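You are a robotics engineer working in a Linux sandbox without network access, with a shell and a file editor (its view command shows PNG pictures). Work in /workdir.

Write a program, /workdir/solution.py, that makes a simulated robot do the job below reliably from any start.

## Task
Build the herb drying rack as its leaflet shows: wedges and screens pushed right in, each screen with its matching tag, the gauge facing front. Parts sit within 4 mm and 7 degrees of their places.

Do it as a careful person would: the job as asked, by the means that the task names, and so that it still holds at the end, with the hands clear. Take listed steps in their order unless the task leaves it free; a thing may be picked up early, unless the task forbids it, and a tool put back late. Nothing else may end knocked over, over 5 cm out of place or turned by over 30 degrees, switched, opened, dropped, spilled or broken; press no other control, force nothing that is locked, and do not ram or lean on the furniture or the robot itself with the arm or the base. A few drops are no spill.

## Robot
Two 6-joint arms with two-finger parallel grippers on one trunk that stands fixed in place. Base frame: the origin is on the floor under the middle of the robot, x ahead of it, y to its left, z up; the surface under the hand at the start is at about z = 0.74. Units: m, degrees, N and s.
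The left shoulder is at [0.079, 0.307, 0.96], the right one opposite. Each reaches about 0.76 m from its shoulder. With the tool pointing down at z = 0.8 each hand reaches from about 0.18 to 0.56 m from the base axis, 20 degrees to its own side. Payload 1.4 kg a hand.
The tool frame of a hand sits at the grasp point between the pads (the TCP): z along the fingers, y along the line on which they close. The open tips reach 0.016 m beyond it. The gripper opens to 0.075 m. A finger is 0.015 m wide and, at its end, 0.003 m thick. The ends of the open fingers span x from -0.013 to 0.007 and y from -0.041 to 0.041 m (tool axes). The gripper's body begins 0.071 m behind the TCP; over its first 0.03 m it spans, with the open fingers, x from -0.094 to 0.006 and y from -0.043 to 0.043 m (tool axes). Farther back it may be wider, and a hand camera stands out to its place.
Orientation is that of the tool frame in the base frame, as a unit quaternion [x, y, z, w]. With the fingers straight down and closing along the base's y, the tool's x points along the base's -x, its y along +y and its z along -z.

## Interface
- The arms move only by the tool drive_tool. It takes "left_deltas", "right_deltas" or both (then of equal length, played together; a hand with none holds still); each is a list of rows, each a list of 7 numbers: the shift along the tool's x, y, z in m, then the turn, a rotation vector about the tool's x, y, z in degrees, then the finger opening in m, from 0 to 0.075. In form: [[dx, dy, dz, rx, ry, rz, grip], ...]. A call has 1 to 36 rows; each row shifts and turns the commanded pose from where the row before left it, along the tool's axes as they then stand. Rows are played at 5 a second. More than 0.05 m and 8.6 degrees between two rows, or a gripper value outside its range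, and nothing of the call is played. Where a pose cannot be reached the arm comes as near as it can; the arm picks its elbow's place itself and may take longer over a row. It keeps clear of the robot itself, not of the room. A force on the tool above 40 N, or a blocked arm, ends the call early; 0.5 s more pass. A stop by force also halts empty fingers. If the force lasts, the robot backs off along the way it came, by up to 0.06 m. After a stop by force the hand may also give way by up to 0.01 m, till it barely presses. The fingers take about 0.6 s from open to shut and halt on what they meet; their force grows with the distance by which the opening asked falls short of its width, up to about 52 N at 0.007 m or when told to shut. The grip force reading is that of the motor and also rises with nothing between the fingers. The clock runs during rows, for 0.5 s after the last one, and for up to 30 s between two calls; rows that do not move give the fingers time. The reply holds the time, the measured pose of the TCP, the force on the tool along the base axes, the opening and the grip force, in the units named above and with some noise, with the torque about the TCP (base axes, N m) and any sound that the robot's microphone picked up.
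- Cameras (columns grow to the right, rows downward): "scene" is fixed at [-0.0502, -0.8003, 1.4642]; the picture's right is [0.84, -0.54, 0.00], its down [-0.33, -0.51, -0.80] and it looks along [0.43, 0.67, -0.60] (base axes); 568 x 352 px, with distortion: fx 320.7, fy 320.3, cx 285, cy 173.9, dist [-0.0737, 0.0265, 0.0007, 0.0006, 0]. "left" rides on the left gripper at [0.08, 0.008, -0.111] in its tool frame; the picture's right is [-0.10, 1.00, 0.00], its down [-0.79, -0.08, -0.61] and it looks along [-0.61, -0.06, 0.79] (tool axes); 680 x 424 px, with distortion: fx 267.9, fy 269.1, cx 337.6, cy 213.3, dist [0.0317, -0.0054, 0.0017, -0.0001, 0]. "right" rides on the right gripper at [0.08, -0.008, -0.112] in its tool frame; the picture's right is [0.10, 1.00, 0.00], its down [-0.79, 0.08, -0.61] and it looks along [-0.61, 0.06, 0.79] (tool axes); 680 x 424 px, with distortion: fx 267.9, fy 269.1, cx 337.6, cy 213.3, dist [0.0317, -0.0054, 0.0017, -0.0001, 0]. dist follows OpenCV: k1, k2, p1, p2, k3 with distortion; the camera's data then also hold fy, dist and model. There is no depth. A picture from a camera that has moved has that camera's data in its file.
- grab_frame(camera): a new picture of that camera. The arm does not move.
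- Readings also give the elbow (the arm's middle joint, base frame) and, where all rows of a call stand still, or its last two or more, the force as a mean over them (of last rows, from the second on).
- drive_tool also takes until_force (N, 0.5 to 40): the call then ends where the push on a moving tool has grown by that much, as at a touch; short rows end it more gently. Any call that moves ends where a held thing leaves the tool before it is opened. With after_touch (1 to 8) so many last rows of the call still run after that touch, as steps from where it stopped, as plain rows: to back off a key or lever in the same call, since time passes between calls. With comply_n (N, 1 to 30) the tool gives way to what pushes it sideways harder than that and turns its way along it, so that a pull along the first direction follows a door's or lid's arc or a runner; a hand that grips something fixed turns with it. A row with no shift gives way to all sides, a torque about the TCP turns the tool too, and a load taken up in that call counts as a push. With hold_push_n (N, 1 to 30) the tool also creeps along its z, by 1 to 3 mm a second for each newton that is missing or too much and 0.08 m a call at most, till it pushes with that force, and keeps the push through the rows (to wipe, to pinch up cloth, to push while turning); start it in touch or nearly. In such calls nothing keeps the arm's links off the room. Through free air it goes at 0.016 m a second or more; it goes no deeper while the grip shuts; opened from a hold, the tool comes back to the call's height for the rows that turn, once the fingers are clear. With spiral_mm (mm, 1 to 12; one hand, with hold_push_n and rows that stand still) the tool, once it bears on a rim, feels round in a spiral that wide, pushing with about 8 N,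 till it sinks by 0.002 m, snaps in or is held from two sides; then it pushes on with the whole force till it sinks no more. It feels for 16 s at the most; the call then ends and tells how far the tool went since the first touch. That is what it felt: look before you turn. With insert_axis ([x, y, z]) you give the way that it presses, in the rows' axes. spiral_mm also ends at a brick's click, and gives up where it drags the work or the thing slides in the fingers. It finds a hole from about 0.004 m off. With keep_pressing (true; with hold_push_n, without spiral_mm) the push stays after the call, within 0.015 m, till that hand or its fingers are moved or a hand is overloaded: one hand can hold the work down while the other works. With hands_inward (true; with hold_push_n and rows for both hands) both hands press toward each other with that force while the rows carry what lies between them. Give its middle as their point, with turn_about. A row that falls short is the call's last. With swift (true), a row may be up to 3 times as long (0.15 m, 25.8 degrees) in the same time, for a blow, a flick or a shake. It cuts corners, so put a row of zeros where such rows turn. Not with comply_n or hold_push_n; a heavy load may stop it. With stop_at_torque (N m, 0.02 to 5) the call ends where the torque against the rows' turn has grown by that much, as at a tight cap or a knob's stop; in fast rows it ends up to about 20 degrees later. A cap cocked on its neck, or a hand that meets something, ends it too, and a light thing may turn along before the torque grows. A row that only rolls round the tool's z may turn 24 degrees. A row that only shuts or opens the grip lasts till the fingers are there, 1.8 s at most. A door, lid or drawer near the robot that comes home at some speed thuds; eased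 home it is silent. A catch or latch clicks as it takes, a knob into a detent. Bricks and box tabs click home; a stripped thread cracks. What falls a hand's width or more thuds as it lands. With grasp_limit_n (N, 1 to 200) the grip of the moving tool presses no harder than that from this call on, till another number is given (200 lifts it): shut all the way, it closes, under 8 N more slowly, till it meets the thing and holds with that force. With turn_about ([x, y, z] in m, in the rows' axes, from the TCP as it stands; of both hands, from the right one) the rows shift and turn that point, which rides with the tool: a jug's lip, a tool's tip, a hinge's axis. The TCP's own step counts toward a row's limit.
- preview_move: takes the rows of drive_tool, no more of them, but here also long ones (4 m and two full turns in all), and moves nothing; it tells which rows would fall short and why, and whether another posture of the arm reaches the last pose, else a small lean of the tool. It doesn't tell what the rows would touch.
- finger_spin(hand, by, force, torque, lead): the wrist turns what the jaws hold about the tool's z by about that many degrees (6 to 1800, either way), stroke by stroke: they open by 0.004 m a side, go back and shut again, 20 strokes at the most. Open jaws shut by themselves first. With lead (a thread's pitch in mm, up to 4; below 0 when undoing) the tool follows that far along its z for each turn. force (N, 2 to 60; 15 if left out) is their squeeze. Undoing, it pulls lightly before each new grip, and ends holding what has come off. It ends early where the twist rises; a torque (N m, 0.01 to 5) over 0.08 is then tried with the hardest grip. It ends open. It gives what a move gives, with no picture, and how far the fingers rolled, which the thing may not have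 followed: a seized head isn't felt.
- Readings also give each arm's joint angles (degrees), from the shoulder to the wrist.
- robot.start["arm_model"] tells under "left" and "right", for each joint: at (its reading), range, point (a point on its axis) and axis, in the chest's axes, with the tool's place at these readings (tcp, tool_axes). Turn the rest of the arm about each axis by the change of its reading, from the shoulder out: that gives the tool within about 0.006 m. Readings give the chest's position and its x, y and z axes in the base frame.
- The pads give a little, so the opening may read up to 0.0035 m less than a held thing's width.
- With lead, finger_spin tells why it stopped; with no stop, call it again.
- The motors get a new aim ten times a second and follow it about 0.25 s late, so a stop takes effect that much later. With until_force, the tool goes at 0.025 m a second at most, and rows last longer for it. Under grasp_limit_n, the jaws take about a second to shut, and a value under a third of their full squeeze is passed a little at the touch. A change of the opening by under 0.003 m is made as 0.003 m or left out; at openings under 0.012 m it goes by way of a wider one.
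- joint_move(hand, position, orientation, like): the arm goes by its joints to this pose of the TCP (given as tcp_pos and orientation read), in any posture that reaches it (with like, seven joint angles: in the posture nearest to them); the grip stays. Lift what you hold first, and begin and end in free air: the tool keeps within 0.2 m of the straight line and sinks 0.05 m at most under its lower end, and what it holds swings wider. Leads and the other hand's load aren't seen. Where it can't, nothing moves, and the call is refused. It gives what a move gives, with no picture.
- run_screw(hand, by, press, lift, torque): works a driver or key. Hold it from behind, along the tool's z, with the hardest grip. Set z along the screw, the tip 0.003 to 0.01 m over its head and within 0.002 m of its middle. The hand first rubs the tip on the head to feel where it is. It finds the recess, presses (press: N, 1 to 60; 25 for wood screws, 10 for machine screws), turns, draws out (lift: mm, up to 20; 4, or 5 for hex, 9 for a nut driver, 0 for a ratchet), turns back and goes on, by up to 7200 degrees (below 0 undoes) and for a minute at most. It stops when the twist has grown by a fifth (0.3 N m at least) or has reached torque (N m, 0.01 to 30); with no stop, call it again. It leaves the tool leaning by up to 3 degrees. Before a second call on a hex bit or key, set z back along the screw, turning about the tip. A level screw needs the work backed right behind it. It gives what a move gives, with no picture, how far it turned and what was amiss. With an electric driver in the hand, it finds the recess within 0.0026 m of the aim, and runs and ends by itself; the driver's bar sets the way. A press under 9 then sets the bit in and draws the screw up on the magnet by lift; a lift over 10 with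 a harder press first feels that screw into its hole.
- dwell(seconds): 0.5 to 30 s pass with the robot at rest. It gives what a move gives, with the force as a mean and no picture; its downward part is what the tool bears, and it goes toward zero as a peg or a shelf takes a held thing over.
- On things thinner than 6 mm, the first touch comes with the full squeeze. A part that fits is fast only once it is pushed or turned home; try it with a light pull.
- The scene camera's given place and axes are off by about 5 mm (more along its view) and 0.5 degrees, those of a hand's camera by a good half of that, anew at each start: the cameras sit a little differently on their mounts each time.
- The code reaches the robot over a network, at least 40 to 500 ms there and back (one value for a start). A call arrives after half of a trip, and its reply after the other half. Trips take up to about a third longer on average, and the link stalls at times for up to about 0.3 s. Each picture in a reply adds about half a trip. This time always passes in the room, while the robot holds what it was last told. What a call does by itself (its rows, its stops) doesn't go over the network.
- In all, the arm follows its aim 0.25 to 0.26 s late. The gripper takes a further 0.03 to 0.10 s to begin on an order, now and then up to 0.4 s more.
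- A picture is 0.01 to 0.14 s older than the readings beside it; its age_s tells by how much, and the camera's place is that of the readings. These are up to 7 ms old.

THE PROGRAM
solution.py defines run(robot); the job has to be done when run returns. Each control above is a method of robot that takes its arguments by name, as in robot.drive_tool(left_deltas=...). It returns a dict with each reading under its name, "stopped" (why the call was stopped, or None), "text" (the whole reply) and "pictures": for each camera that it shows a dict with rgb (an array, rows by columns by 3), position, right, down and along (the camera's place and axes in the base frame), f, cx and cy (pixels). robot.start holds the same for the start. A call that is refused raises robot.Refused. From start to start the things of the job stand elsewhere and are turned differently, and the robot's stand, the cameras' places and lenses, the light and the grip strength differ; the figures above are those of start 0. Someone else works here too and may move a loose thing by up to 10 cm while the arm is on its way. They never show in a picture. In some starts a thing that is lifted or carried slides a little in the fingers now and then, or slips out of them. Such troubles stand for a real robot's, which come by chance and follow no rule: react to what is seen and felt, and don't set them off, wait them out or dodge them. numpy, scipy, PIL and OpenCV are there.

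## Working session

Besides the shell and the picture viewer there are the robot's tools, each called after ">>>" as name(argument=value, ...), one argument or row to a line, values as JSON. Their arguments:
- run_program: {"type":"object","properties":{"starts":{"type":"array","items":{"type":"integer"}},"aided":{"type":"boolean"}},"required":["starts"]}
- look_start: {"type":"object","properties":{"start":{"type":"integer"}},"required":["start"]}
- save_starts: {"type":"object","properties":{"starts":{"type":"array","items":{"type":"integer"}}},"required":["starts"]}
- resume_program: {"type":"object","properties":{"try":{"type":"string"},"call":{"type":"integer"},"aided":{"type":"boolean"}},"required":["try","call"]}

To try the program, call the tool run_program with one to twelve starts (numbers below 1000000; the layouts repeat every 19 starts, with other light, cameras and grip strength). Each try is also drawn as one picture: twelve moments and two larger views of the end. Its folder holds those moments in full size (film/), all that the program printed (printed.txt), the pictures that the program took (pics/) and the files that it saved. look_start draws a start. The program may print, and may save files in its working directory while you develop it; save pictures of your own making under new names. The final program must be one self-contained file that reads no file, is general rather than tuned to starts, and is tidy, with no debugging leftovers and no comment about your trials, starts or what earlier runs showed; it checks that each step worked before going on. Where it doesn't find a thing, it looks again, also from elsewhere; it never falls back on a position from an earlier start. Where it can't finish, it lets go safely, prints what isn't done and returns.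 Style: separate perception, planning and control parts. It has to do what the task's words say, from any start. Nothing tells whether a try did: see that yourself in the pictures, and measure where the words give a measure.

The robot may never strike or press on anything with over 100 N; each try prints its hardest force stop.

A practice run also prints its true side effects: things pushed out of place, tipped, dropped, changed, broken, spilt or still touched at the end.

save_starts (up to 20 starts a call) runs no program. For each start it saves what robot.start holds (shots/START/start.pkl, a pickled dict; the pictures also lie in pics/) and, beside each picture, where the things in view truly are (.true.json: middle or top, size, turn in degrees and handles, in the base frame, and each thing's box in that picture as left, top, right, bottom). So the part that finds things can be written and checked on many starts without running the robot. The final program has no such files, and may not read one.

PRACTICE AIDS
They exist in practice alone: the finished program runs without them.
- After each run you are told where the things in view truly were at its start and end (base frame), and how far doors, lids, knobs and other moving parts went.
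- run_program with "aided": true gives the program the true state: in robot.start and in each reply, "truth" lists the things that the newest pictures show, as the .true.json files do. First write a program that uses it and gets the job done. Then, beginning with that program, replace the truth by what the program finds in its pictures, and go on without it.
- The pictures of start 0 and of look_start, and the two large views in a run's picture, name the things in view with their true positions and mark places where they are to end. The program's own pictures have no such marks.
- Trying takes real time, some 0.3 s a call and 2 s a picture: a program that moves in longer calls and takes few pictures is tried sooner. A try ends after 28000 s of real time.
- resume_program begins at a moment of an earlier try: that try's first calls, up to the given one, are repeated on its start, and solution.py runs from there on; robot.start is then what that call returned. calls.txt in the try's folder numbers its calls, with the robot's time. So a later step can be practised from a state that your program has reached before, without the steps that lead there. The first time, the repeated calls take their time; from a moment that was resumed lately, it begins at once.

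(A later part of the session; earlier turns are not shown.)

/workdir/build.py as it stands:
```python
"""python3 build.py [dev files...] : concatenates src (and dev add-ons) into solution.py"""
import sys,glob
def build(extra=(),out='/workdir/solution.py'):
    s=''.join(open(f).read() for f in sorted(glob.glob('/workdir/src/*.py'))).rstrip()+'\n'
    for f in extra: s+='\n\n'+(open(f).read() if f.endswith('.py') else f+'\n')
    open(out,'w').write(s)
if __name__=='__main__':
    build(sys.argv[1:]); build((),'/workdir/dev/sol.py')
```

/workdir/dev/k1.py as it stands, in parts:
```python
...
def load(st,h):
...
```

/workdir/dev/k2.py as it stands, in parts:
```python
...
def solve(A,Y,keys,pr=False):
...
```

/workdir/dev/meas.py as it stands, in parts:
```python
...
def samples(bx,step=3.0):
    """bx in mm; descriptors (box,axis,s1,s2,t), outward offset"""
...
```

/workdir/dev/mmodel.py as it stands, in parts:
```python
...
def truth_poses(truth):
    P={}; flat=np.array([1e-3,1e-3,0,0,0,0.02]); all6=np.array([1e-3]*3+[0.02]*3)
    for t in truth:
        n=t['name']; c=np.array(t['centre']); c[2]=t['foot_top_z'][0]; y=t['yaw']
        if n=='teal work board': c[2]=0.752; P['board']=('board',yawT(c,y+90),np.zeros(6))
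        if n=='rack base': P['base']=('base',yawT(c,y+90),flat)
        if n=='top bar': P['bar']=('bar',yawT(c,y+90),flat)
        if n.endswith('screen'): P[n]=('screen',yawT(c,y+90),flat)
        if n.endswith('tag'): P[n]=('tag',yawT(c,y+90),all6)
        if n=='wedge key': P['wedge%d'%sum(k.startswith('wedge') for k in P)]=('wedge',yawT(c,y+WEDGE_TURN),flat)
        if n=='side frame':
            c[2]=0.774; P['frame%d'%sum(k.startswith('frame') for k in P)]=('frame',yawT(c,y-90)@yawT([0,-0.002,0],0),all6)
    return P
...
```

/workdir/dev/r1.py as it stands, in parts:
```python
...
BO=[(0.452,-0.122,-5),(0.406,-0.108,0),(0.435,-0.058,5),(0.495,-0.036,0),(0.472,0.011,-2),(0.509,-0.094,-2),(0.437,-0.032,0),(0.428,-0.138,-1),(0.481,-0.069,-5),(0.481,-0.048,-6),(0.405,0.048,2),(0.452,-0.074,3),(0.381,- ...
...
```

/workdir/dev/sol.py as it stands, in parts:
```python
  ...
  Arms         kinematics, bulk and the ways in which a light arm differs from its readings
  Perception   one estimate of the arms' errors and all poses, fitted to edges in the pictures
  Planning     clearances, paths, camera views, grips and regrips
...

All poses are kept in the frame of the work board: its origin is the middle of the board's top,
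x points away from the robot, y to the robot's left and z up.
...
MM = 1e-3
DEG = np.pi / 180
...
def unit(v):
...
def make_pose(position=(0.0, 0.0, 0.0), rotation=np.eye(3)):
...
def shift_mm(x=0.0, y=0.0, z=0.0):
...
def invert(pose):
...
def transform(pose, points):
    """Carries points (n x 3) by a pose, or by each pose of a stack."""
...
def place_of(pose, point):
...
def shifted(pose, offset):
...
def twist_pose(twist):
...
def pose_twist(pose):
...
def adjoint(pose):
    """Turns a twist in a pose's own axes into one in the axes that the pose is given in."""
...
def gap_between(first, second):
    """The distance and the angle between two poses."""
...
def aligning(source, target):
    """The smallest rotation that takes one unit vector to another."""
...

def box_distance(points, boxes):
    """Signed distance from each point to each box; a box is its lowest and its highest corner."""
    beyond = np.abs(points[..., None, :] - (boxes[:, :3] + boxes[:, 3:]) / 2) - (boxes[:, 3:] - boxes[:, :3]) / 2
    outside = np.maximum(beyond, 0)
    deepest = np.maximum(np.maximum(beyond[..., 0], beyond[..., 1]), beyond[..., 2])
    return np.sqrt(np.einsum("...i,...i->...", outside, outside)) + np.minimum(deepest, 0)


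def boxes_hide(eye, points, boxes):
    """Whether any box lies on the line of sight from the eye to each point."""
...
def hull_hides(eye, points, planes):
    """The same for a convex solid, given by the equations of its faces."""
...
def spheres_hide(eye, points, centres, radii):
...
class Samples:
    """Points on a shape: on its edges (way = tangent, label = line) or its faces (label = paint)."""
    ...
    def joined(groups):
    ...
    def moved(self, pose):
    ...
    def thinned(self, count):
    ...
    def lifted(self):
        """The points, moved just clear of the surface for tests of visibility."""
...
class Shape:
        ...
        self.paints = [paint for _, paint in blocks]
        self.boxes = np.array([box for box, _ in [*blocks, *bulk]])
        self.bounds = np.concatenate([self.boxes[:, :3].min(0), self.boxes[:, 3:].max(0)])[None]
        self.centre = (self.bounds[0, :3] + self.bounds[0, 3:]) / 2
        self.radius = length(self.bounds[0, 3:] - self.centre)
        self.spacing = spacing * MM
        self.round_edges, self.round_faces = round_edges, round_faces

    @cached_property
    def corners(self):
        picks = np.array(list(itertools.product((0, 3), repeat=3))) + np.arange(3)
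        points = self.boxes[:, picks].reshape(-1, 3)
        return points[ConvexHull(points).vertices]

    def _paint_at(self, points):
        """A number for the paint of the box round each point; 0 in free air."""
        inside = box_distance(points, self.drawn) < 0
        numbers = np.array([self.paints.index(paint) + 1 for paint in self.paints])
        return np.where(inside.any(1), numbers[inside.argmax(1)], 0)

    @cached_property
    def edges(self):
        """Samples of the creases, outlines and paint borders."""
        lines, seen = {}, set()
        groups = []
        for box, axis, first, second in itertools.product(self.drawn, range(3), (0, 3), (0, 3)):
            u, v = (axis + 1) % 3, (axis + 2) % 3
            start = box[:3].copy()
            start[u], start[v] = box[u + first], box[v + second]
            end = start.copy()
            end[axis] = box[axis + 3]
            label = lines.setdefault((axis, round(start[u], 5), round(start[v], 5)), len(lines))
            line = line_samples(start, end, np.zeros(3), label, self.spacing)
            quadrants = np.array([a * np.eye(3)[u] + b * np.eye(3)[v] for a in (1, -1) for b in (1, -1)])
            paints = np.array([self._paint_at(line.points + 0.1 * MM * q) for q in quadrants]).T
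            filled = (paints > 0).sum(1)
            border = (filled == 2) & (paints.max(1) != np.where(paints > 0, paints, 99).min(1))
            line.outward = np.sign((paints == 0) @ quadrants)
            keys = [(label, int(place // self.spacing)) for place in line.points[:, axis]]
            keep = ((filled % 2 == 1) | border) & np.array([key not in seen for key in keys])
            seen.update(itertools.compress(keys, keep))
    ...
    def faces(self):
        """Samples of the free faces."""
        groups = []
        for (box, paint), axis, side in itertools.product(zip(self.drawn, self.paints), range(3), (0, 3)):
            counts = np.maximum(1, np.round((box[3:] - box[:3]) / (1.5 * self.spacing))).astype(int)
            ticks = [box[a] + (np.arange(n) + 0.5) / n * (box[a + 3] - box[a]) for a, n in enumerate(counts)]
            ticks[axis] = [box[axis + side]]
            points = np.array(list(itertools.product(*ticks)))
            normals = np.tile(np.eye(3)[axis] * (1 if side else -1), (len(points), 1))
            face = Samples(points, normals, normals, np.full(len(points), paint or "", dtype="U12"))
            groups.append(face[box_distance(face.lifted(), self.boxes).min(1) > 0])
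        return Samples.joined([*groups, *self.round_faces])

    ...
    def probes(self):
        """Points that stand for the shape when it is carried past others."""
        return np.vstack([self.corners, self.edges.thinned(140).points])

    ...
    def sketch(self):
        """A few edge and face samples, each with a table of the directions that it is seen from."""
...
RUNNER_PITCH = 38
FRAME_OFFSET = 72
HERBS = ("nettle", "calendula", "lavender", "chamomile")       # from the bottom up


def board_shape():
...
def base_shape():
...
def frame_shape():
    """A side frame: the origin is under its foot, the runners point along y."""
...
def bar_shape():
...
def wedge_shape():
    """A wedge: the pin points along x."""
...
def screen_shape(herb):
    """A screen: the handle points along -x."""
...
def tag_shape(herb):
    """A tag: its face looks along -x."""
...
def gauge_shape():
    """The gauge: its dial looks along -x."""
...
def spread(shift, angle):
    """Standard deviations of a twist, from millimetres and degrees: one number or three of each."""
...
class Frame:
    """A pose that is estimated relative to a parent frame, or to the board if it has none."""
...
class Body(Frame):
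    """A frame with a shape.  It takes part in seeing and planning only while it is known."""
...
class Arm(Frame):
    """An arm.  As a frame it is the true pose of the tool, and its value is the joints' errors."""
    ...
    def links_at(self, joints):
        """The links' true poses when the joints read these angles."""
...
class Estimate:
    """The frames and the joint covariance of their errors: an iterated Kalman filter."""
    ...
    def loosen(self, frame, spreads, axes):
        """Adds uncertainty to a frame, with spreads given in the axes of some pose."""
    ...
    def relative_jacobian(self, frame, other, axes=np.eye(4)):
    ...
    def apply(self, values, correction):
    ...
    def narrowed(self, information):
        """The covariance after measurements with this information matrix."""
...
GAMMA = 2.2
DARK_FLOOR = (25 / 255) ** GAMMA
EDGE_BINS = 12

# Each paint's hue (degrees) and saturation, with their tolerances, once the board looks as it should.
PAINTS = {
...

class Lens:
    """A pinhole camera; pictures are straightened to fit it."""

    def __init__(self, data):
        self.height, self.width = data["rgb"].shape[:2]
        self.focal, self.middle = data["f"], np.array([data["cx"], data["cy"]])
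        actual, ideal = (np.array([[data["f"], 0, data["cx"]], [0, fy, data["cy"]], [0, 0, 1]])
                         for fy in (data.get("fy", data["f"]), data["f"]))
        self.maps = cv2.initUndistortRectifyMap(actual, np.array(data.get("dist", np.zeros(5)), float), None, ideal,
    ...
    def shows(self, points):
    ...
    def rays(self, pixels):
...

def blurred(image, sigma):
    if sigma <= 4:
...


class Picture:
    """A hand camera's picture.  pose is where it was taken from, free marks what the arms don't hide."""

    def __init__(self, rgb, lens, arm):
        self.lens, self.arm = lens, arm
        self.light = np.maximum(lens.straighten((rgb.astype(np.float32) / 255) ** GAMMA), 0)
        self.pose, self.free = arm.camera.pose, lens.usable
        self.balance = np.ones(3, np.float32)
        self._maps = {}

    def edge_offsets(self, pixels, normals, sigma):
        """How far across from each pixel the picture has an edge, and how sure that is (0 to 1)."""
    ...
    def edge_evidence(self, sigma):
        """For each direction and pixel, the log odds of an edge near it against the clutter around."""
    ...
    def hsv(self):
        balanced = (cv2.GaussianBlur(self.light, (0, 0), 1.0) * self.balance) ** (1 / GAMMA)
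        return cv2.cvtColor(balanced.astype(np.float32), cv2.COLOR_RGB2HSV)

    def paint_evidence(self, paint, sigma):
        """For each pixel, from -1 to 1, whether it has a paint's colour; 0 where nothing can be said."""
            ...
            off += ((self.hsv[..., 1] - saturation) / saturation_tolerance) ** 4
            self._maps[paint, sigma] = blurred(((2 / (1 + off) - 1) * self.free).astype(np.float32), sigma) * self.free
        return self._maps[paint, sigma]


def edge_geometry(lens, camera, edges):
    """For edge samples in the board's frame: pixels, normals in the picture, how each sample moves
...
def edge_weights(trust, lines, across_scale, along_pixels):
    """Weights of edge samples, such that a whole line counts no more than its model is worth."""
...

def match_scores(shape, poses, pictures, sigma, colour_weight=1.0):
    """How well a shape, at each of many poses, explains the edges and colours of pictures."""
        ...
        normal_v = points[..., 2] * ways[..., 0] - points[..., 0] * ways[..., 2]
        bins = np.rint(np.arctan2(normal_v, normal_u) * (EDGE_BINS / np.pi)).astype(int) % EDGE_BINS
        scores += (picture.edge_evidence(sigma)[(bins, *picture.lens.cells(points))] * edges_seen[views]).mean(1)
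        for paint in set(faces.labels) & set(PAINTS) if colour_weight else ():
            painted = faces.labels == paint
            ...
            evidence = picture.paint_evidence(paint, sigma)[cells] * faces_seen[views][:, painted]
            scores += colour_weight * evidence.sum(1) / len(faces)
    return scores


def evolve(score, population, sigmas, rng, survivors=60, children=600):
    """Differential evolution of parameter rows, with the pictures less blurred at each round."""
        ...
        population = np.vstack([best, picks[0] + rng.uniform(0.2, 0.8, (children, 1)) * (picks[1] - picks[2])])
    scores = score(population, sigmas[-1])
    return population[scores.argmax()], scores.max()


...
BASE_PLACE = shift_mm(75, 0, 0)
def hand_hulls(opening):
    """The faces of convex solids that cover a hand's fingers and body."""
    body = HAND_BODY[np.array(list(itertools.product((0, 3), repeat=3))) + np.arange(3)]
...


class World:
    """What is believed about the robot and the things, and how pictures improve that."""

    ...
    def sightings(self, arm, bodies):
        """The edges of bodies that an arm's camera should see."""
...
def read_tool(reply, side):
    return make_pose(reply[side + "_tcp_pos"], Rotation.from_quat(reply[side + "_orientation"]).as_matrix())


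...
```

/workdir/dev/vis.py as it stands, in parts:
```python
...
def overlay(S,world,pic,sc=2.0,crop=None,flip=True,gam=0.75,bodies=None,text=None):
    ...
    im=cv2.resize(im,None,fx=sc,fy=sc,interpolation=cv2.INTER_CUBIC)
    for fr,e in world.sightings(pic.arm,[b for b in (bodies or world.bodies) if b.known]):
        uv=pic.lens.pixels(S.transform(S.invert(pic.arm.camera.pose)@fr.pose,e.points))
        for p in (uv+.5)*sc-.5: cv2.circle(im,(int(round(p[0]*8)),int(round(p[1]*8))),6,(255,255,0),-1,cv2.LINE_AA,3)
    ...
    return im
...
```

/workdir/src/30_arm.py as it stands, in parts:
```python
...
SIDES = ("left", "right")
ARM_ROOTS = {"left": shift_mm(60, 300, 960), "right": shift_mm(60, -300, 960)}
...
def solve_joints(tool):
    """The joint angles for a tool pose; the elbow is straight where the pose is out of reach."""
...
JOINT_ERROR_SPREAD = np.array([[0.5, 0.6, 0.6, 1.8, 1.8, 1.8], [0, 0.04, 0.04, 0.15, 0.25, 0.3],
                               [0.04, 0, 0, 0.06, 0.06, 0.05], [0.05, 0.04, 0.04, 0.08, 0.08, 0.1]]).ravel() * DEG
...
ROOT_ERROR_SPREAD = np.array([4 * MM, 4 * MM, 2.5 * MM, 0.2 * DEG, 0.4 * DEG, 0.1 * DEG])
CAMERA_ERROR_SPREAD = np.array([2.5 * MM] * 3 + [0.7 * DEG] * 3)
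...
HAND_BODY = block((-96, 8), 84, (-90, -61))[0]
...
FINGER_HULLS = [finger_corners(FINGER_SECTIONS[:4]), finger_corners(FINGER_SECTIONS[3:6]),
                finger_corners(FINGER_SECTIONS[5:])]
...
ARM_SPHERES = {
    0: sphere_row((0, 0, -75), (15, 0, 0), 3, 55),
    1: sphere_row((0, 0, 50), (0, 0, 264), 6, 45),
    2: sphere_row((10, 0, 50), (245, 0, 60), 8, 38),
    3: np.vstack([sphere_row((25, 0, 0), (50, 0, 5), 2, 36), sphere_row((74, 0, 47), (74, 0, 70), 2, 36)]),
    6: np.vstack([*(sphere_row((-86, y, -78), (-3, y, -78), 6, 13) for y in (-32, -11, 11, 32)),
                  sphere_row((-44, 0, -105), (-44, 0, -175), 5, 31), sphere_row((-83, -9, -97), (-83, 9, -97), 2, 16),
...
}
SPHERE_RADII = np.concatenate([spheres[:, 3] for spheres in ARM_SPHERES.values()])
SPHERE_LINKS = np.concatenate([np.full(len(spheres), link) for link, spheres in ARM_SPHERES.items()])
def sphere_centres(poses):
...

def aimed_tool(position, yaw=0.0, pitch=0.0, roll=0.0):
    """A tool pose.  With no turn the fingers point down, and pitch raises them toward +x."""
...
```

```bash
cd /workdir; python3 - <<'E'
s=open('src/42_picture.py').read()
a=s.index("# Each paint's hue"); b=s.index('class Lens')
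s=s[:a]+'''# Each paint's hue in degrees and its saturation, each followed by its tolerance.
PAINTS = {
    "teal": (120, 65, 0.2, 0.17), "pine": (29, 9, 0.58, 0.2), "cherry": (22, 6, 0.62, 0.15),
    "walnut": (22, 6, 0.6, 0.15), "red": (7, 8, 0.72, 0.2), "brass": (36, 16, 0.85, 0.24),
    "dial": (40, 120, 0.1, 0.28), "nettle": (86, 22, 0.65, 0.28), "nettle bed": (78, 18, 0.7, 0.3),
    "calendula": (25, 8, 0.92, 0.19), "calendula bed": (25, 8, 0.95, 0.2), "lavender": (295, 35, 0.42, 0.22),
    "lavender bed": (295, 35, 0.42, 0.22), "chamomile": (44, 11, 0.8, 0.26), "chamomile bed": (42, 10, 0.72, 0.28),
}


'''+s[b:]
s=s.replace("        self.balance = np.ones(3, np.float32)\n","")
s=s.replace('''        balanced = (cv2.GaussianBlur(self.light, (0, 0), 1.0) * self.balance) ** (1 / GAMMA)
        return cv2.cvtColor(balanced.astype(np.float32), cv2.COLOR_RGB2HSV)''','''        return cv2.cvtColor(cv2.GaussianBlur(self.light, (0, 0), 0.8) ** np.float32(1 / GAMMA), cv2.COLOR_RGB2HSV)''')
s=s.replace('''            self._maps[paint, sigma] = blurred(((2 / (1 + off) - 1) * self.free).astype(np.float32), sigma) * self.free
''','''            telling = np.clip((self.hsv[..., 2] - 0.03) / 0.07, 0, 1) * self.free
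            evidence = (2 / (1 + off) - 1) * telling
            evidence[(evidence < 0) & (self.hsv[..., 2] > 0.97)] *= 0.2
            self._maps[paint, sigma] = blurred(evidence.astype(np.float32), sigma) * self.free
''')
s=s.replace("def match_scores(shape, poses, pictures, sigma, colour_weight=1.0):","def match_scores(shape, poses, pictures, sigma):")
s=s.replace("for paint in set(faces.labels) & set(PAINTS) if colour_weight else ():","for paint in np.unique(faces.labels):")
s=s.replace("scores += colour_weight * evidence.sum(1) / len(faces)","scores += COLOUR_WEIGHT * evidence.sum(1) / len(faces)")
s=s.replace("EDGE_BINS = 12\n","EDGE_BINS = 12\nCOLOUR_WEIGHT = 0.7\n")
open('src/42_picture.py','w').write(s)
s=open('src/20_shapes.py').read().replace('dtype="U12"','dtype="U16"')
s=s.replace('''    @cached_property
    def corners(self):
        picks = np.array(list(itertools.product((0, 3), repeat=3))) + np.arange(3)
        points = self.boxes[:, picks].reshape(-1, 3)
        return points[ConvexHull(points).vertices]
''','''    @cached_property
    def corners(self):
        points = np.vstack([box_corners(self.boxes), *(edges.points for edges in self.round_edges)])
        return points[ConvexHull(points).vertices]

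    @cached_property
    def mass_centre(self):
        volumes = np.prod(self.boxes[:, 3:] - self.boxes[:, :3], axis=1)
        return volumes @ (self.boxes[:, :3] + self.boxes[:, 3:]) / 2 / volumes.sum()

    @cached_property
    def rests(self):
        """The ways in which the shape can lie: its pose on the plane z = 0 with its weight over the
        origin, and the angle by which it can lean before it tips."""
        result = []
        for plane in np.unique(ConvexHull(self.corners).equations.round(4), axis=0):
            pose = make_pose(rotation=aligning(unit(plane[:3]), -Z)) @ make_pose(-self.mass_centre)
            points = transform(pose, self.corners)
            height = -points[:, 2].min()
            footing = ConvexHull(points[points[:, 2] < 0.1 * MM - height, :2], qhull_options="QJ")
            steadiness = np.arctan2(-footing.equations[:, 2].max(), height)
            if steadiness > 4 * DEG and all(gap_between(pose, other)[1] > 3 * DEG for other, _ in result):
                result.append((shifted(pose, height * Z), steadiness))
        return result
''')
s=s.replace('''        return np.vstack([self.corners, self.edges.thinned(140).points])''','''        return np.vstack([self.corners[::1 + len(self.corners) // 50], self.edges.thinned(140).points])''')
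open('src/20_shapes.py','w').write(s)
s=open('src/10_geometry.py').read()
s=s.replace('''def box_distance(points, boxes):''','''def box_corners(boxes):
    return boxes[..., np.array(list(itertools.product((0, 3), repeat=3))) + np.arange(3)].reshape(-1, 3)


def box_distance(points, boxes):''')
open('src/10_geometry.py','w').write(s)
E
cat > src/44_world.py <<'E'
# ==================================================================================================
# Perception: fitting the estimate to pictures
# ==================================================================================================

USUAL_BOARD = shift_mm(445, -40, 752)
BOARD_SPREAD = spread((60, 90, 1), (0.02, 0.02, 5))
SEARCH_ABOVE = 2.5          # pixels of doubt from which edges are no longer matched without a search
GOOD_FIT = 0.35


def read_tool(reply, side):
    return make_pose(reply[side + "_tcp_pos"], Rotation.from_quat(reply[side + "_orientation"]).as_matrix())


def read_joints(reply, side):
    return solve_joints(invert(ARM_ROOTS[side]) @ read_tool(reply, side))


def hand_hulls(opening):
    """The faces of convex solids that cover a hand's fingers and body."""
    fingers = [(hull + opening / 2 * Y) * (1, side, 1) for hull in FINGER_HULLS for side in (1, -1)]
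    return [np.unique(ConvexHull(points).equations.round(6), axis=0) - (0, 0, 0, 0.7 * MM)
            for points in [box_corners(HAND_BODY), *fingers]]


@dataclass
class Fit:
    """How a body's expected look agrees with a picture; extent is its visible edges in pixels."""
    edges: float
    colour: float
    extent: float

    @property
    def score(self):
        return self.edges + 0.4 * self.colour


class Sight:
    """Everything that can hide something from an arm's camera, as it stands at one moment."""

    def __init__(self, world, arm):
        self.lens, self.mount = world.lenses[arm], arm.camera.value
        self.bodies = [(body.shape, invert(body.pose)) for body in world.bodies if body.known]
        other = world.other_arm(arm)
        self.own_hulls, self.other_hulls = hand_hulls(arm.opening), hand_hulls(other.opening)
        self.other_tool = other.pose
        behind_hand = (SPHERE_LINKS != 6) | (SPHERE_RADII != HAND_BODY_SPHERE)
        self.spheres = sphere_centres(other.links_at(other.joints))[behind_hand], SPHERE_RADII[behind_hand]

    def behind_arms(self, camera, points):
        hidden = spheres_hide(camera[:3, 3], points, *self.spheres)
        for tool, hulls in ((camera @ invert(self.mount), self.own_hulls), (self.other_tool, self.other_hulls)):
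            eye, local = place_of(invert(tool), camera[:3, 3]), transform(invert(tool), points)
            for planes in hulls:
                hidden |= hull_hides(eye, local, planes)
        return hidden

    def sees(self, camera, points):
        seen = self.lens.shows(transform(invert(camera), points))
        seen[seen] = ~self.behind_arms(camera, points[seen])
        for shape, back in self.bodies:
            eye, indices = place_of(back, camera[:3, 3]), np.flatnonzero(seen)
            local = transform(back, points[indices])
            near = boxes_hide(eye, local, shape.bounds)
            seen[indices[near]] = ~boxes_hide(eye, local[near], shape.boxes)
        return seen

    def visible(self, camera, body, samples):
        return samples[self.sees(camera, transform(body.pose, samples.lifted()))]

    def free_pixels(self, camera):
        lens = self.lens
        grid = np.stack(np.meshgrid(np.arange(1.5, lens.width, 4), np.arange(1.5, lens.height, 4)), -1)
        hidden = self.behind_arms(camera, transform(camera, lens.rays(grid).reshape(-1, 3))).reshape(grid.shape[:2])
        hidden = cv2.resize(hidden.astype(np.uint8), (lens.width, lens.height), interpolation=cv2.INTER_NEAREST)
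        return lens.usable & (hidden == 0)


class World:
    """What is believed about the robot and the things, and how pictures improve that."""

    def __init__(self, start):
        self.estimate = Estimate()
        self.rng = np.random.default_rng(0)
        self.robot = self.estimate.add(Frame(None, invert(USUAL_BOARD)), np.zeros(6))
        self.estimate.loosen(self.robot, BOARD_SPREAD, np.eye(4))
        self.arms, self.lenses = [Arm(side, self.robot) for side in SIDES], {}
        for arm in self.arms:
            data = start["pictures"][arm.side]
            axes = Rotation.from_matrix(np.column_stack([data["right"], data["down"], data["along"]])).as_matrix()
            arm.camera.value = invert(read_tool(start, arm.side)) @ make_pose(data["position"], axes)
            arm.joints = read_joints(start, arm.side)
            self.estimate.add(arm.parent, ROOT_ERROR_SPREAD)
            self.estimate.add(arm, JOINT_ERROR_SPREAD)
            self.estimate.add(arm.camera, CAMERA_ERROR_SPREAD)
            self.lenses[arm] = Lens(data)
        self.board = Body("work board", board_shape())
        self.bodies = [self.board]
        self.base = self.add(Body("rack base", base_shape(), None, BASE_PLACE), spread((0.7, 0.7, 0.1), (0, 0, 0.2)))

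    def add(self, body, spreads):
        self.bodies.append(body)
        return self.estimate.add(body, spreads)

    def other_arm(self, arm):
        return next(other for other in self.arms if other is not arm)

    def load_of(self, arm):
        return next((body for body in self.bodies if body.parent is arm), None)

    def picture(self, arm, rgb):
        return Picture(rgb, self.lenses[arm], arm, Sight(self, arm).free_pixels(arm.camera.pose))

    def fit_of(self, picture, body):
        sight, camera = Sight(self, picture.arm), picture.pose
        edges = sight.visible(camera, body, body.shape.edges).moved(body.pose)
        faces = sight.visible(camera, body, body.shape.sketch[1][0]).moved(body.pose)
        if len(edges) < 8:
            return Fit(0.0, 0.0, 0.0)
        _, normals, _, _, along = edge_geometry(picture.lens, camera, edges)
        bins = direction_bins(normals[:, 0], normals[:, 1])
        evidence = picture.edge_evidence(1)[(bins, *picture.lens.cells(transform(invert(camera), edges.points)))]
        cells = picture.lens.cells(transform(invert(camera), faces.points))
        colour = sum(picture.paint_evidence(paint, 1)[cells] @ (faces.labels == paint) for paint in np.unique(faces.labels))
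        return Fit(evidence @ along / along.sum(), colour / max(len(faces), 5), along.sum() * body.shape.spacing)

    def _doubt(self, arm, edges, covariance):
        """By how many pixels edges may lie from where they are expected, at one standard deviation."""
        rows = edge_geometry(self.lenses[arm], arm.camera.pose, edges)[2]
        return float(np.sqrt(np.percentile(((rows @ covariance) * rows).sum(1), 80)))

    def _search(self, picture, frame, bodies, covariance, doubt):
        """The twist, about the board's origin, that best lays a rigid group of bodies on a picture."""
        picture.pose, axes = picture.arm.camera.pose, make_pose(bodies[0].centre)
        mapping = adjoint(invert(axes))
        root = np.linalg.cholesky(mapping @ covariance @ mapping.T + 1e-12 * np.eye(6))
        placed = [(body.shape, invert(axes) @ body.pose) for body in bodies]
        gain = 400 if frame is self.board else 60 / bodies[0].shape.radius

        def score(rows, sigma):
            changes = axes @ twist_pose(rows @ root.T)
            fit = sum(match_scores(shape, changes @ pose, [picture], sigma) * shape.radius for shape, pose in placed)
            return gain * fit - 0.5 * (rows ** 2).sum(1)

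        sigmas = [sigma for sigma in (16, 8, 4, 2) if sigma < max(doubt, 5) for _ in range(4)]
        best = evolve(score, self.rng.normal(size=(400 * len(sigmas), 6)), sigmas, self.rng)
        return axes @ twist_pose(root @ best) @ invert(axes)

    def _rough_fit(self, picture, frame, bodies, values, correction, forced):
        """Searches for a frame if its place in the picture is in doubt; returns the new correction."""
        arm, estimate = picture.arm, self.estimate
        sight = Sight(self, arm)
        edges = [sight.visible(arm.camera.pose, body, body.shape.sketch[0][0]).moved(body.pose) for body in bodies]
        bodies, edges = [b for b, e in zip(bodies, edges) if len(e) > 15 or b is self.board], Samples.joined(edges)
        if not bodies or len(edges) < 15:
            return correction
        unknowns = slice(0, estimate.size) if frame is self.board else frame.slot
        prior = estimate.covariance[unknowns, unknowns]
        jacobian = estimate.relative_jacobian(frame, arm.camera)[:, unknowns]
        covariance = jacobian @ prior @ jacobian.T
        doubt = self._doubt(arm, edges, covariance)
        if doubt < SEARCH_ABOVE and not forced:
            return correction
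        change = self._search(picture, frame, bodies, covariance * (4 if forced else 1), doubt)
        wanted, correction = invert(arm.camera.pose) @ change @ frame.pose, correction.copy()
        for _ in range(4):
            jacobian = estimate.relative_jacobian(frame, arm.camera, frame.pose)[:, unknowns]
            missing = pose_twist(invert(frame.pose) @ arm.camera.pose @ wanted) + jacobian @ correction[unknowns]
            correction[unknowns] = prior @ jacobian.T @ np.linalg.solve(jacobian @ prior @ jacobian.T + 1e-10 * np.eye(6), missing)
            estimate.apply(values, correction)
        return correction

    def _fit_edges(self, picture, bodies, forced):
        """Moves all unknowns to where the bodies' edges lie on the picture's; returns their covariance."""
        arm, estimate = picture.arm, self.estimate
        values, correction = estimate.values(), np.zeros(estimate.size)
        still = [body for body in bodies if not isinstance(body.parent, Arm)]
        correction = self._rough_fit(picture, self.board, still, values, correction, forced)
        for body in bodies[1:]:
            correction = self._rough_fit(picture, body, [body], values, correction, False)
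        for step, sigma in enumerate((2.5, 2, 1.6, 1.3, 1, 1, 0.8, 0.8)):
            if step % 4 == 0:
                sight = Sight(self, arm)
                seen = [(body, sight.visible(arm.camera.pose, body, body.shape.edges)) for body in bodies]
            information, pull = np.zeros((estimate.size, estimate.size)), np.zeros(estimate.size)
            for body, edges in seen:
                if len(edges) < 8:
                    continue
                pixels, normals, rows, across, along = edge_geometry(picture.lens, arm.camera.pose, edges.moved(body.pose))
                offsets, trust = picture.edge_offsets(pixels, normals, sigma)
                weights = edge_weights(trust, edges.labels, across, along * body.shape.spacing) / max(1, sigma) ** 2
                jacobian = estimate.relative_jacobian(body, arm.camera)
                information += jacobian.T @ ((rows.T * weights) @ rows) @ jacobian
                pull += jacobian.T @ (rows.T @ (weights * offsets))
            covariance = estimate.narrowed(information)
            correction = covariance @ (pull + information @ correction)
            estimate.apply(values, correction)
        picture.pose = arm.camera.pose
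        return covariance

    def fuse(self, picture):
        """Improves the estimate with a picture.  Bodies that aren't where they were thought to be are
        left out.  Sets picture.fits, and returns whether the picture could be matched at all."""
        values, bodies = self.estimate.values(), [body for body in self.bodies if body.known]
        forced = False
        for _ in range(4):
            covariance = self._fit_edges(picture, bodies, forced)
            fits = {body: self.fit_of(picture, body) for body in bodies}
            picture.fits.update(fits)
            extent = sum(fit.extent for fit in fits.values())
            matched = sum(fit.edges * fit.extent for fit in fits.values()) > 0.5 * extent
            astray = [body for body in bodies[1:] if fits[body].extent and fits[body].score < GOOD_FIT]
            if matched and not astray:
                self.estimate.covariance = covariance
                return True
            self.estimate.apply(values, np.zeros(self.estimate.size))
            if matched or (forced and astray):
                bodies = [body for body in bodies if body not in astray]
            forced = not matched
        picture.pose = picture.arm.camera.pose
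        return False


E
python3 - <<'E'
s=open('/workdir/src/42_picture.py').read()
s=s.replace('''    def __init__(self, rgb, lens, arm):
        self.lens, self.arm = lens, arm
''','''    def __init__(self, rgb, lens, arm, free):
        self.lens, self.arm, self.free = lens, arm, free
''').replace("        self.pose, self.free = arm.camera.pose, lens.usable\n","        self.pose = arm.camera.pose\n        self.fits = {}\n")
s=s.replace("bins = np.rint(np.arctan2(normal_v, normal_u) * (EDGE_BINS / np.pi)).astype(int) % EDGE_BINS","bins = direction_bins(normal_u, normal_v)")
s=s.replace('''def blurred(image''','''def direction_bins(normal_u, normal_v):
    return np.rint(np.arctan2(normal_v, normal_u) * (EDGE_BINS / np.pi)).astype(int) % EDGE_BINS


def blurred(image''')
s=s.replace('''    scores = score(population, sigmas[-1])
    return population[scores.argmax()], scores.max()''','''    return population[score(population, sigmas[-1]).argmax()]''')
open('/workdir/src/42_picture.py','w').write(s)
s=open('/workdir/src/30_arm.py').read()
s=s.replace("6, 13) for y","6, 13) for y").replace("SPHERE_RADII = np.conc","HAND_BODY_SPHERE = ARM_SPHERES[6][0, 3]\nSPHERE_RADII = np.conc")
open('/workdir/src/30_arm.py','w').write(s)
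s=open('/workdir/src/20_shapes.py').read()
s=s.replace("FRAME_OFFSET = 72\n","FRAME_OFFSET = 72\nBASE_PLACE = shift_mm(75, 0, 0)\n")
open('/workdir/src/20_shapes.py','w').write(s)
s=open('/workdir/dev/vis.py').read()
s=s.replace("    for fr,e in world.sightings(pic.arm,[b for b in (bodies or world.bodies) if b.known]):\n","    sight=S.Sight(world,pic.arm)\n    for fr in [b for b in (bodies or world.bodies) if b.known]:\n        e=sight.visible(pic.pose,fr,fr.shape.edges)\n").replace("S.invert(pic.arm.camera.pose)","S.invert(pic.pose)")
open('/workdir/dev/vis.py','w').write(s)
E
python3 build.py; cd dev; cat > t2.py <<'E'
import sol as S; from sol import *
import pickle,time,vis,sys
from r1 import BO
np.set_printoptions(precision=1,suppress=True,linewidth=200)
for st in range(int(sys.argv[1]),int(sys.argv[2])):
  for seed in (1,2):
    d=pickle.load(open(f'../shots/{st}/start.pkl','rb')); w=World(d); t=time.time(); o=''; w.rng=np.random.default_rng(seed)
    for a in w.arms:
        p=w.picture(a,d['pictures'][a.side]['rgb']); ok=w.fuse(p); o+=f' {ok} '+' '.join('%.2f/%.2f'%(f.edges,f.colour) for f in p.fits.values())
    B=invert(w.robot.pose); print(st,(B[:2,3]-BO[st][:2])/MM,round(pose_twist(B)[5]/DEG-BO[st][2],1),o,round(time.time()-t,1))
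E
export OMP_NUM_THREADS=1 OPENBLAS_NUM_THREADS=1; python3 t2.py 0 10 > ../v/o1 2>&1 & python3 t2.py 10 19 > ../v/o2 2>&1; wait; cat ../v/o1 ../v/o2; python3 -c "
from sol import *
for s in (frame_shape(),bar_shape(),wedge_shape(),screen_shape('nettle'),tag_shape('nettle'),gauge_shape()):
    print([(np.round(-p[2,:3],2).tolist(),round(a/DEG)) for p,a in s.rests])"
```

```text
0 [ 0.7 -1.4] 0.7  True 0.95/0.44 0.99/0.56 True 0.89/0.23 0.90/0.54 5.2
0 [ 0.7 -1.4] 0.7  True 0.95/0.44 0.99/0.56 True 0.89/0.23 0.90/0.54 5.1
1 [-6.8 -0.4] -0.4  True 0.87/0.27 0.82/0.38 True 0.91/0.34 0.85/0.59 4.7
1 [-6.9 -0.5] -0.4  True 0.87/0.27 0.82/0.38 True 0.91/0.34 0.85/0.59 5.0
2 [-2.7 -1.8] -1.2  True 0.64/0.05 0.70/0.64 True 0.76/0.33 1.11/0.59 5.5
2 [-2.9 -1.7] -1.2  True 0.64/0.05 0.70/0.64 True 0.76/0.33 1.11/0.60 5.4
3 [-6.8  6.2] 1.7  True 0.87/0.28 0.77/0.52 True 0.86/0.35 0.80/0.54 5.4
3 [-6.7  6.1] 1.7  True 0.87/0.29 0.77/0.53 True 0.85/0.33 0.80/0.54 5.1
4 [-0.9  0.7] 0.8  True 0.97/0.23 0.90/0.61 True 0.91/0.28 0.93/0.48 5.3
4 [-0.9  0.7] 0.8  True 0.97/0.23 0.90/0.61 True 0.91/0.28 0.93/0.48 5.0
5 [ 0.1 -3.7] -1.0  True 0.90/0.28 0.92/0.61 False 0.27/0.20 -0.18/-0.12 7.7
5 [-3.7 -5.2] -1.3  True 0.90/0.28 0.92/0.61 True 0.75/0.05 -0.24/-0.17 6.2
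6 [ 4.9 -5.9] -2.2  True 0.83/0.18 0.94/0.57 True 0.69/0.19 0.96/0.62 7.5
6 [ 5.1 -5.8] -2.2  True 0.83/0.18 0.93/0.57 True 0.69/0.18 0.96/0.62 7.3
7 [-7.5  3.2] 1.1  True 0.79/0.16 1.04/0.29 True 1.12/0.27 1.02/0.52 5.3
7 [-7.6  3.3] 1.2  True 0.80/0.16 1.04/0.29 True 1.12/0.27 1.03/0.52 5.3
8 [-0.7  6.2] -0.1  True 0.88/0.47 0.93/0.61 True 0.68/0.05 0.38/0.31 5.6
8 [20.6 11.7] 2.3  True 0.88/0.47 0.93/0.61 False -0.03/0.07 -0.02/0.29 7.4
9 [-8.  -2.4] -0.9  True 1.02/0.32 0.76/0.59 True 0.91/0.23 0.77/0.53 5.3
9 [-8.  -2.4] -0.9  True 1.02/0.32 0.76/0.59 True 0.91/0.23 0.77/0.53 5.1
10 [-0.9 -4.7] -1.5  True 0.83/0.28 0.89/0.58 True 0.88/0.15 0.93/0.50 5.3
10 [-0.9 -4.7] -1.5  True 0.83/0.28 0.89/0.58 True 0.88/0.15 0.93/0.50 4.9
11 [12.3  6.8] 2.5  True 0.90/0.03 0.89/0.26 True 0.74/0.20 0.97/0.68 5.5
11 [12.3  6.7] 2.5  True 0.90/0.03 0.90/0.26 True 0.74/0.20 0.97/0.68 5.5
12 [-0.5  4.9] -0.3  True 1.01/0.12 0.96/0.51 True 1.03/0.15 0.90/0.43 4.6
12 [-0.5  5. ] -0.2  True 1.01/0.12 0.96/0.51 True 1.03/0.15 0.90/0.43 4.9
13 [-3.7 -1.3] -0.0  True 0.72/0.18 0.73/0.54 True 0.93/0.26 0.87/0.48 5.4
13 [-3.7 -1.4] -0.0  True 0.72/0.18 0.73/0.54 True 0.93/0.26 0.87/0.48 6.0
14 [-8.6  6.5] 2.5  True 0.89/0.34 0.93/0.58 True 0.77/0.44 1.01/0.58 5.2
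14 [-8.5  6.4] 2.5  True 0.89/0.34 0.92/0.58 True 0.75/0.44 1.02/0.57 5.7
15 [-4.8  1.7] -1.4  True 1.09/0.22 0.55/0.49 True 1.01/0.24 0.64/0.70 5.7
15 [-4.9  1.8] -1.4  True 1.08/0.22 0.55/0.49 True 1.01/0.24 0.64/0.70 5.3
16 [-6.5  2. ] -1.0  True 0.90/0.19 0.89/0.67 True 1.14/0.27 0.88/0.57 5.3
16 [-10.    3.9] -1.8  True 0.91/0.20 0.89/0.67 True 0.97/0.20 0.80/0.61 5.5
17 [ 1.1 -4.6] 0.3  True 0.90/0.05 0.96/0.68 True 0.97/0.19 0.95/0.49 5.4
17 [ 1.1 -4.6] 0.3  True 0.90/0.05 0.96/0.68 True 0.97/0.19 0.96/0.49 5.4
18 [-11.9   2.7] -0.8  True 0.93/0.12 0.74/0.43 True 1.04/0.22 0.78/0.65 5.6
18 [-11.9   2.7] -0.8  True 0.93/0.12 0.74/0.43 True 1.04/0.22 0.78/0.65 5.7
[([-1.0, -0.0, -0.0], 6), ([-0.0, -1.0, 0.02], 78), ([-0.0, 1.0, -0.0], 76), ([1.0, -0.0, -0.0], 6)]
[([-1.0, -0.0, -0.0], 18), ([-0.0, -1.0, -0.0], 5), ([-0.0, -0.0, -1.0], 72), ([0.0, -0.0, 1.0], 72), ([-0.0, 1.0, -0.0], 5), ([1.0, -0.0, -0.0], 18)]
[([-1.0, -0.0, -0.0], 35), ([-0.0, -1.0, -0.0], 24), ([-0.0, -0.0, -1.0], 17), ([0.0, -0.0, 1.0], 13), ([-0.0, 1.0, -0.0], 24), ([0.6, -0.0, 0.8], 24)]
[([-0.0, -0.0, -1.0], 85), ([0.04, -0.0, 1.0], 78), ([0.1, -1.0, -0.0], 4), ([0.1, 1.0, -0.0], 4), ([1.0, -0.0, -0.0], 5)]
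[([-1.0, -0.0, -0.0], 79), ([-0.0, -1.0, -0.0], 6), ([-0.0, -0.71, -0.71], 7), ([-0.0, -0.0, -1.0], 6), ([0.0, -0.0, 1.0], 11), ([-0.0, 0.71, -0.71], 7), ([-0.0, 1.0, -0.0], 6), ([1.0, -0.0, -0.0], 79)]
[([-1.0, -0.0, -0.0], 72), ([-0.0, -0.9, -0.44], 4), ([-0.0, -0.0, -1.0], 7), ([-0.0, 0.9, -0.44], 4), ([1.0, -0.0, -0.0], 72)]
```

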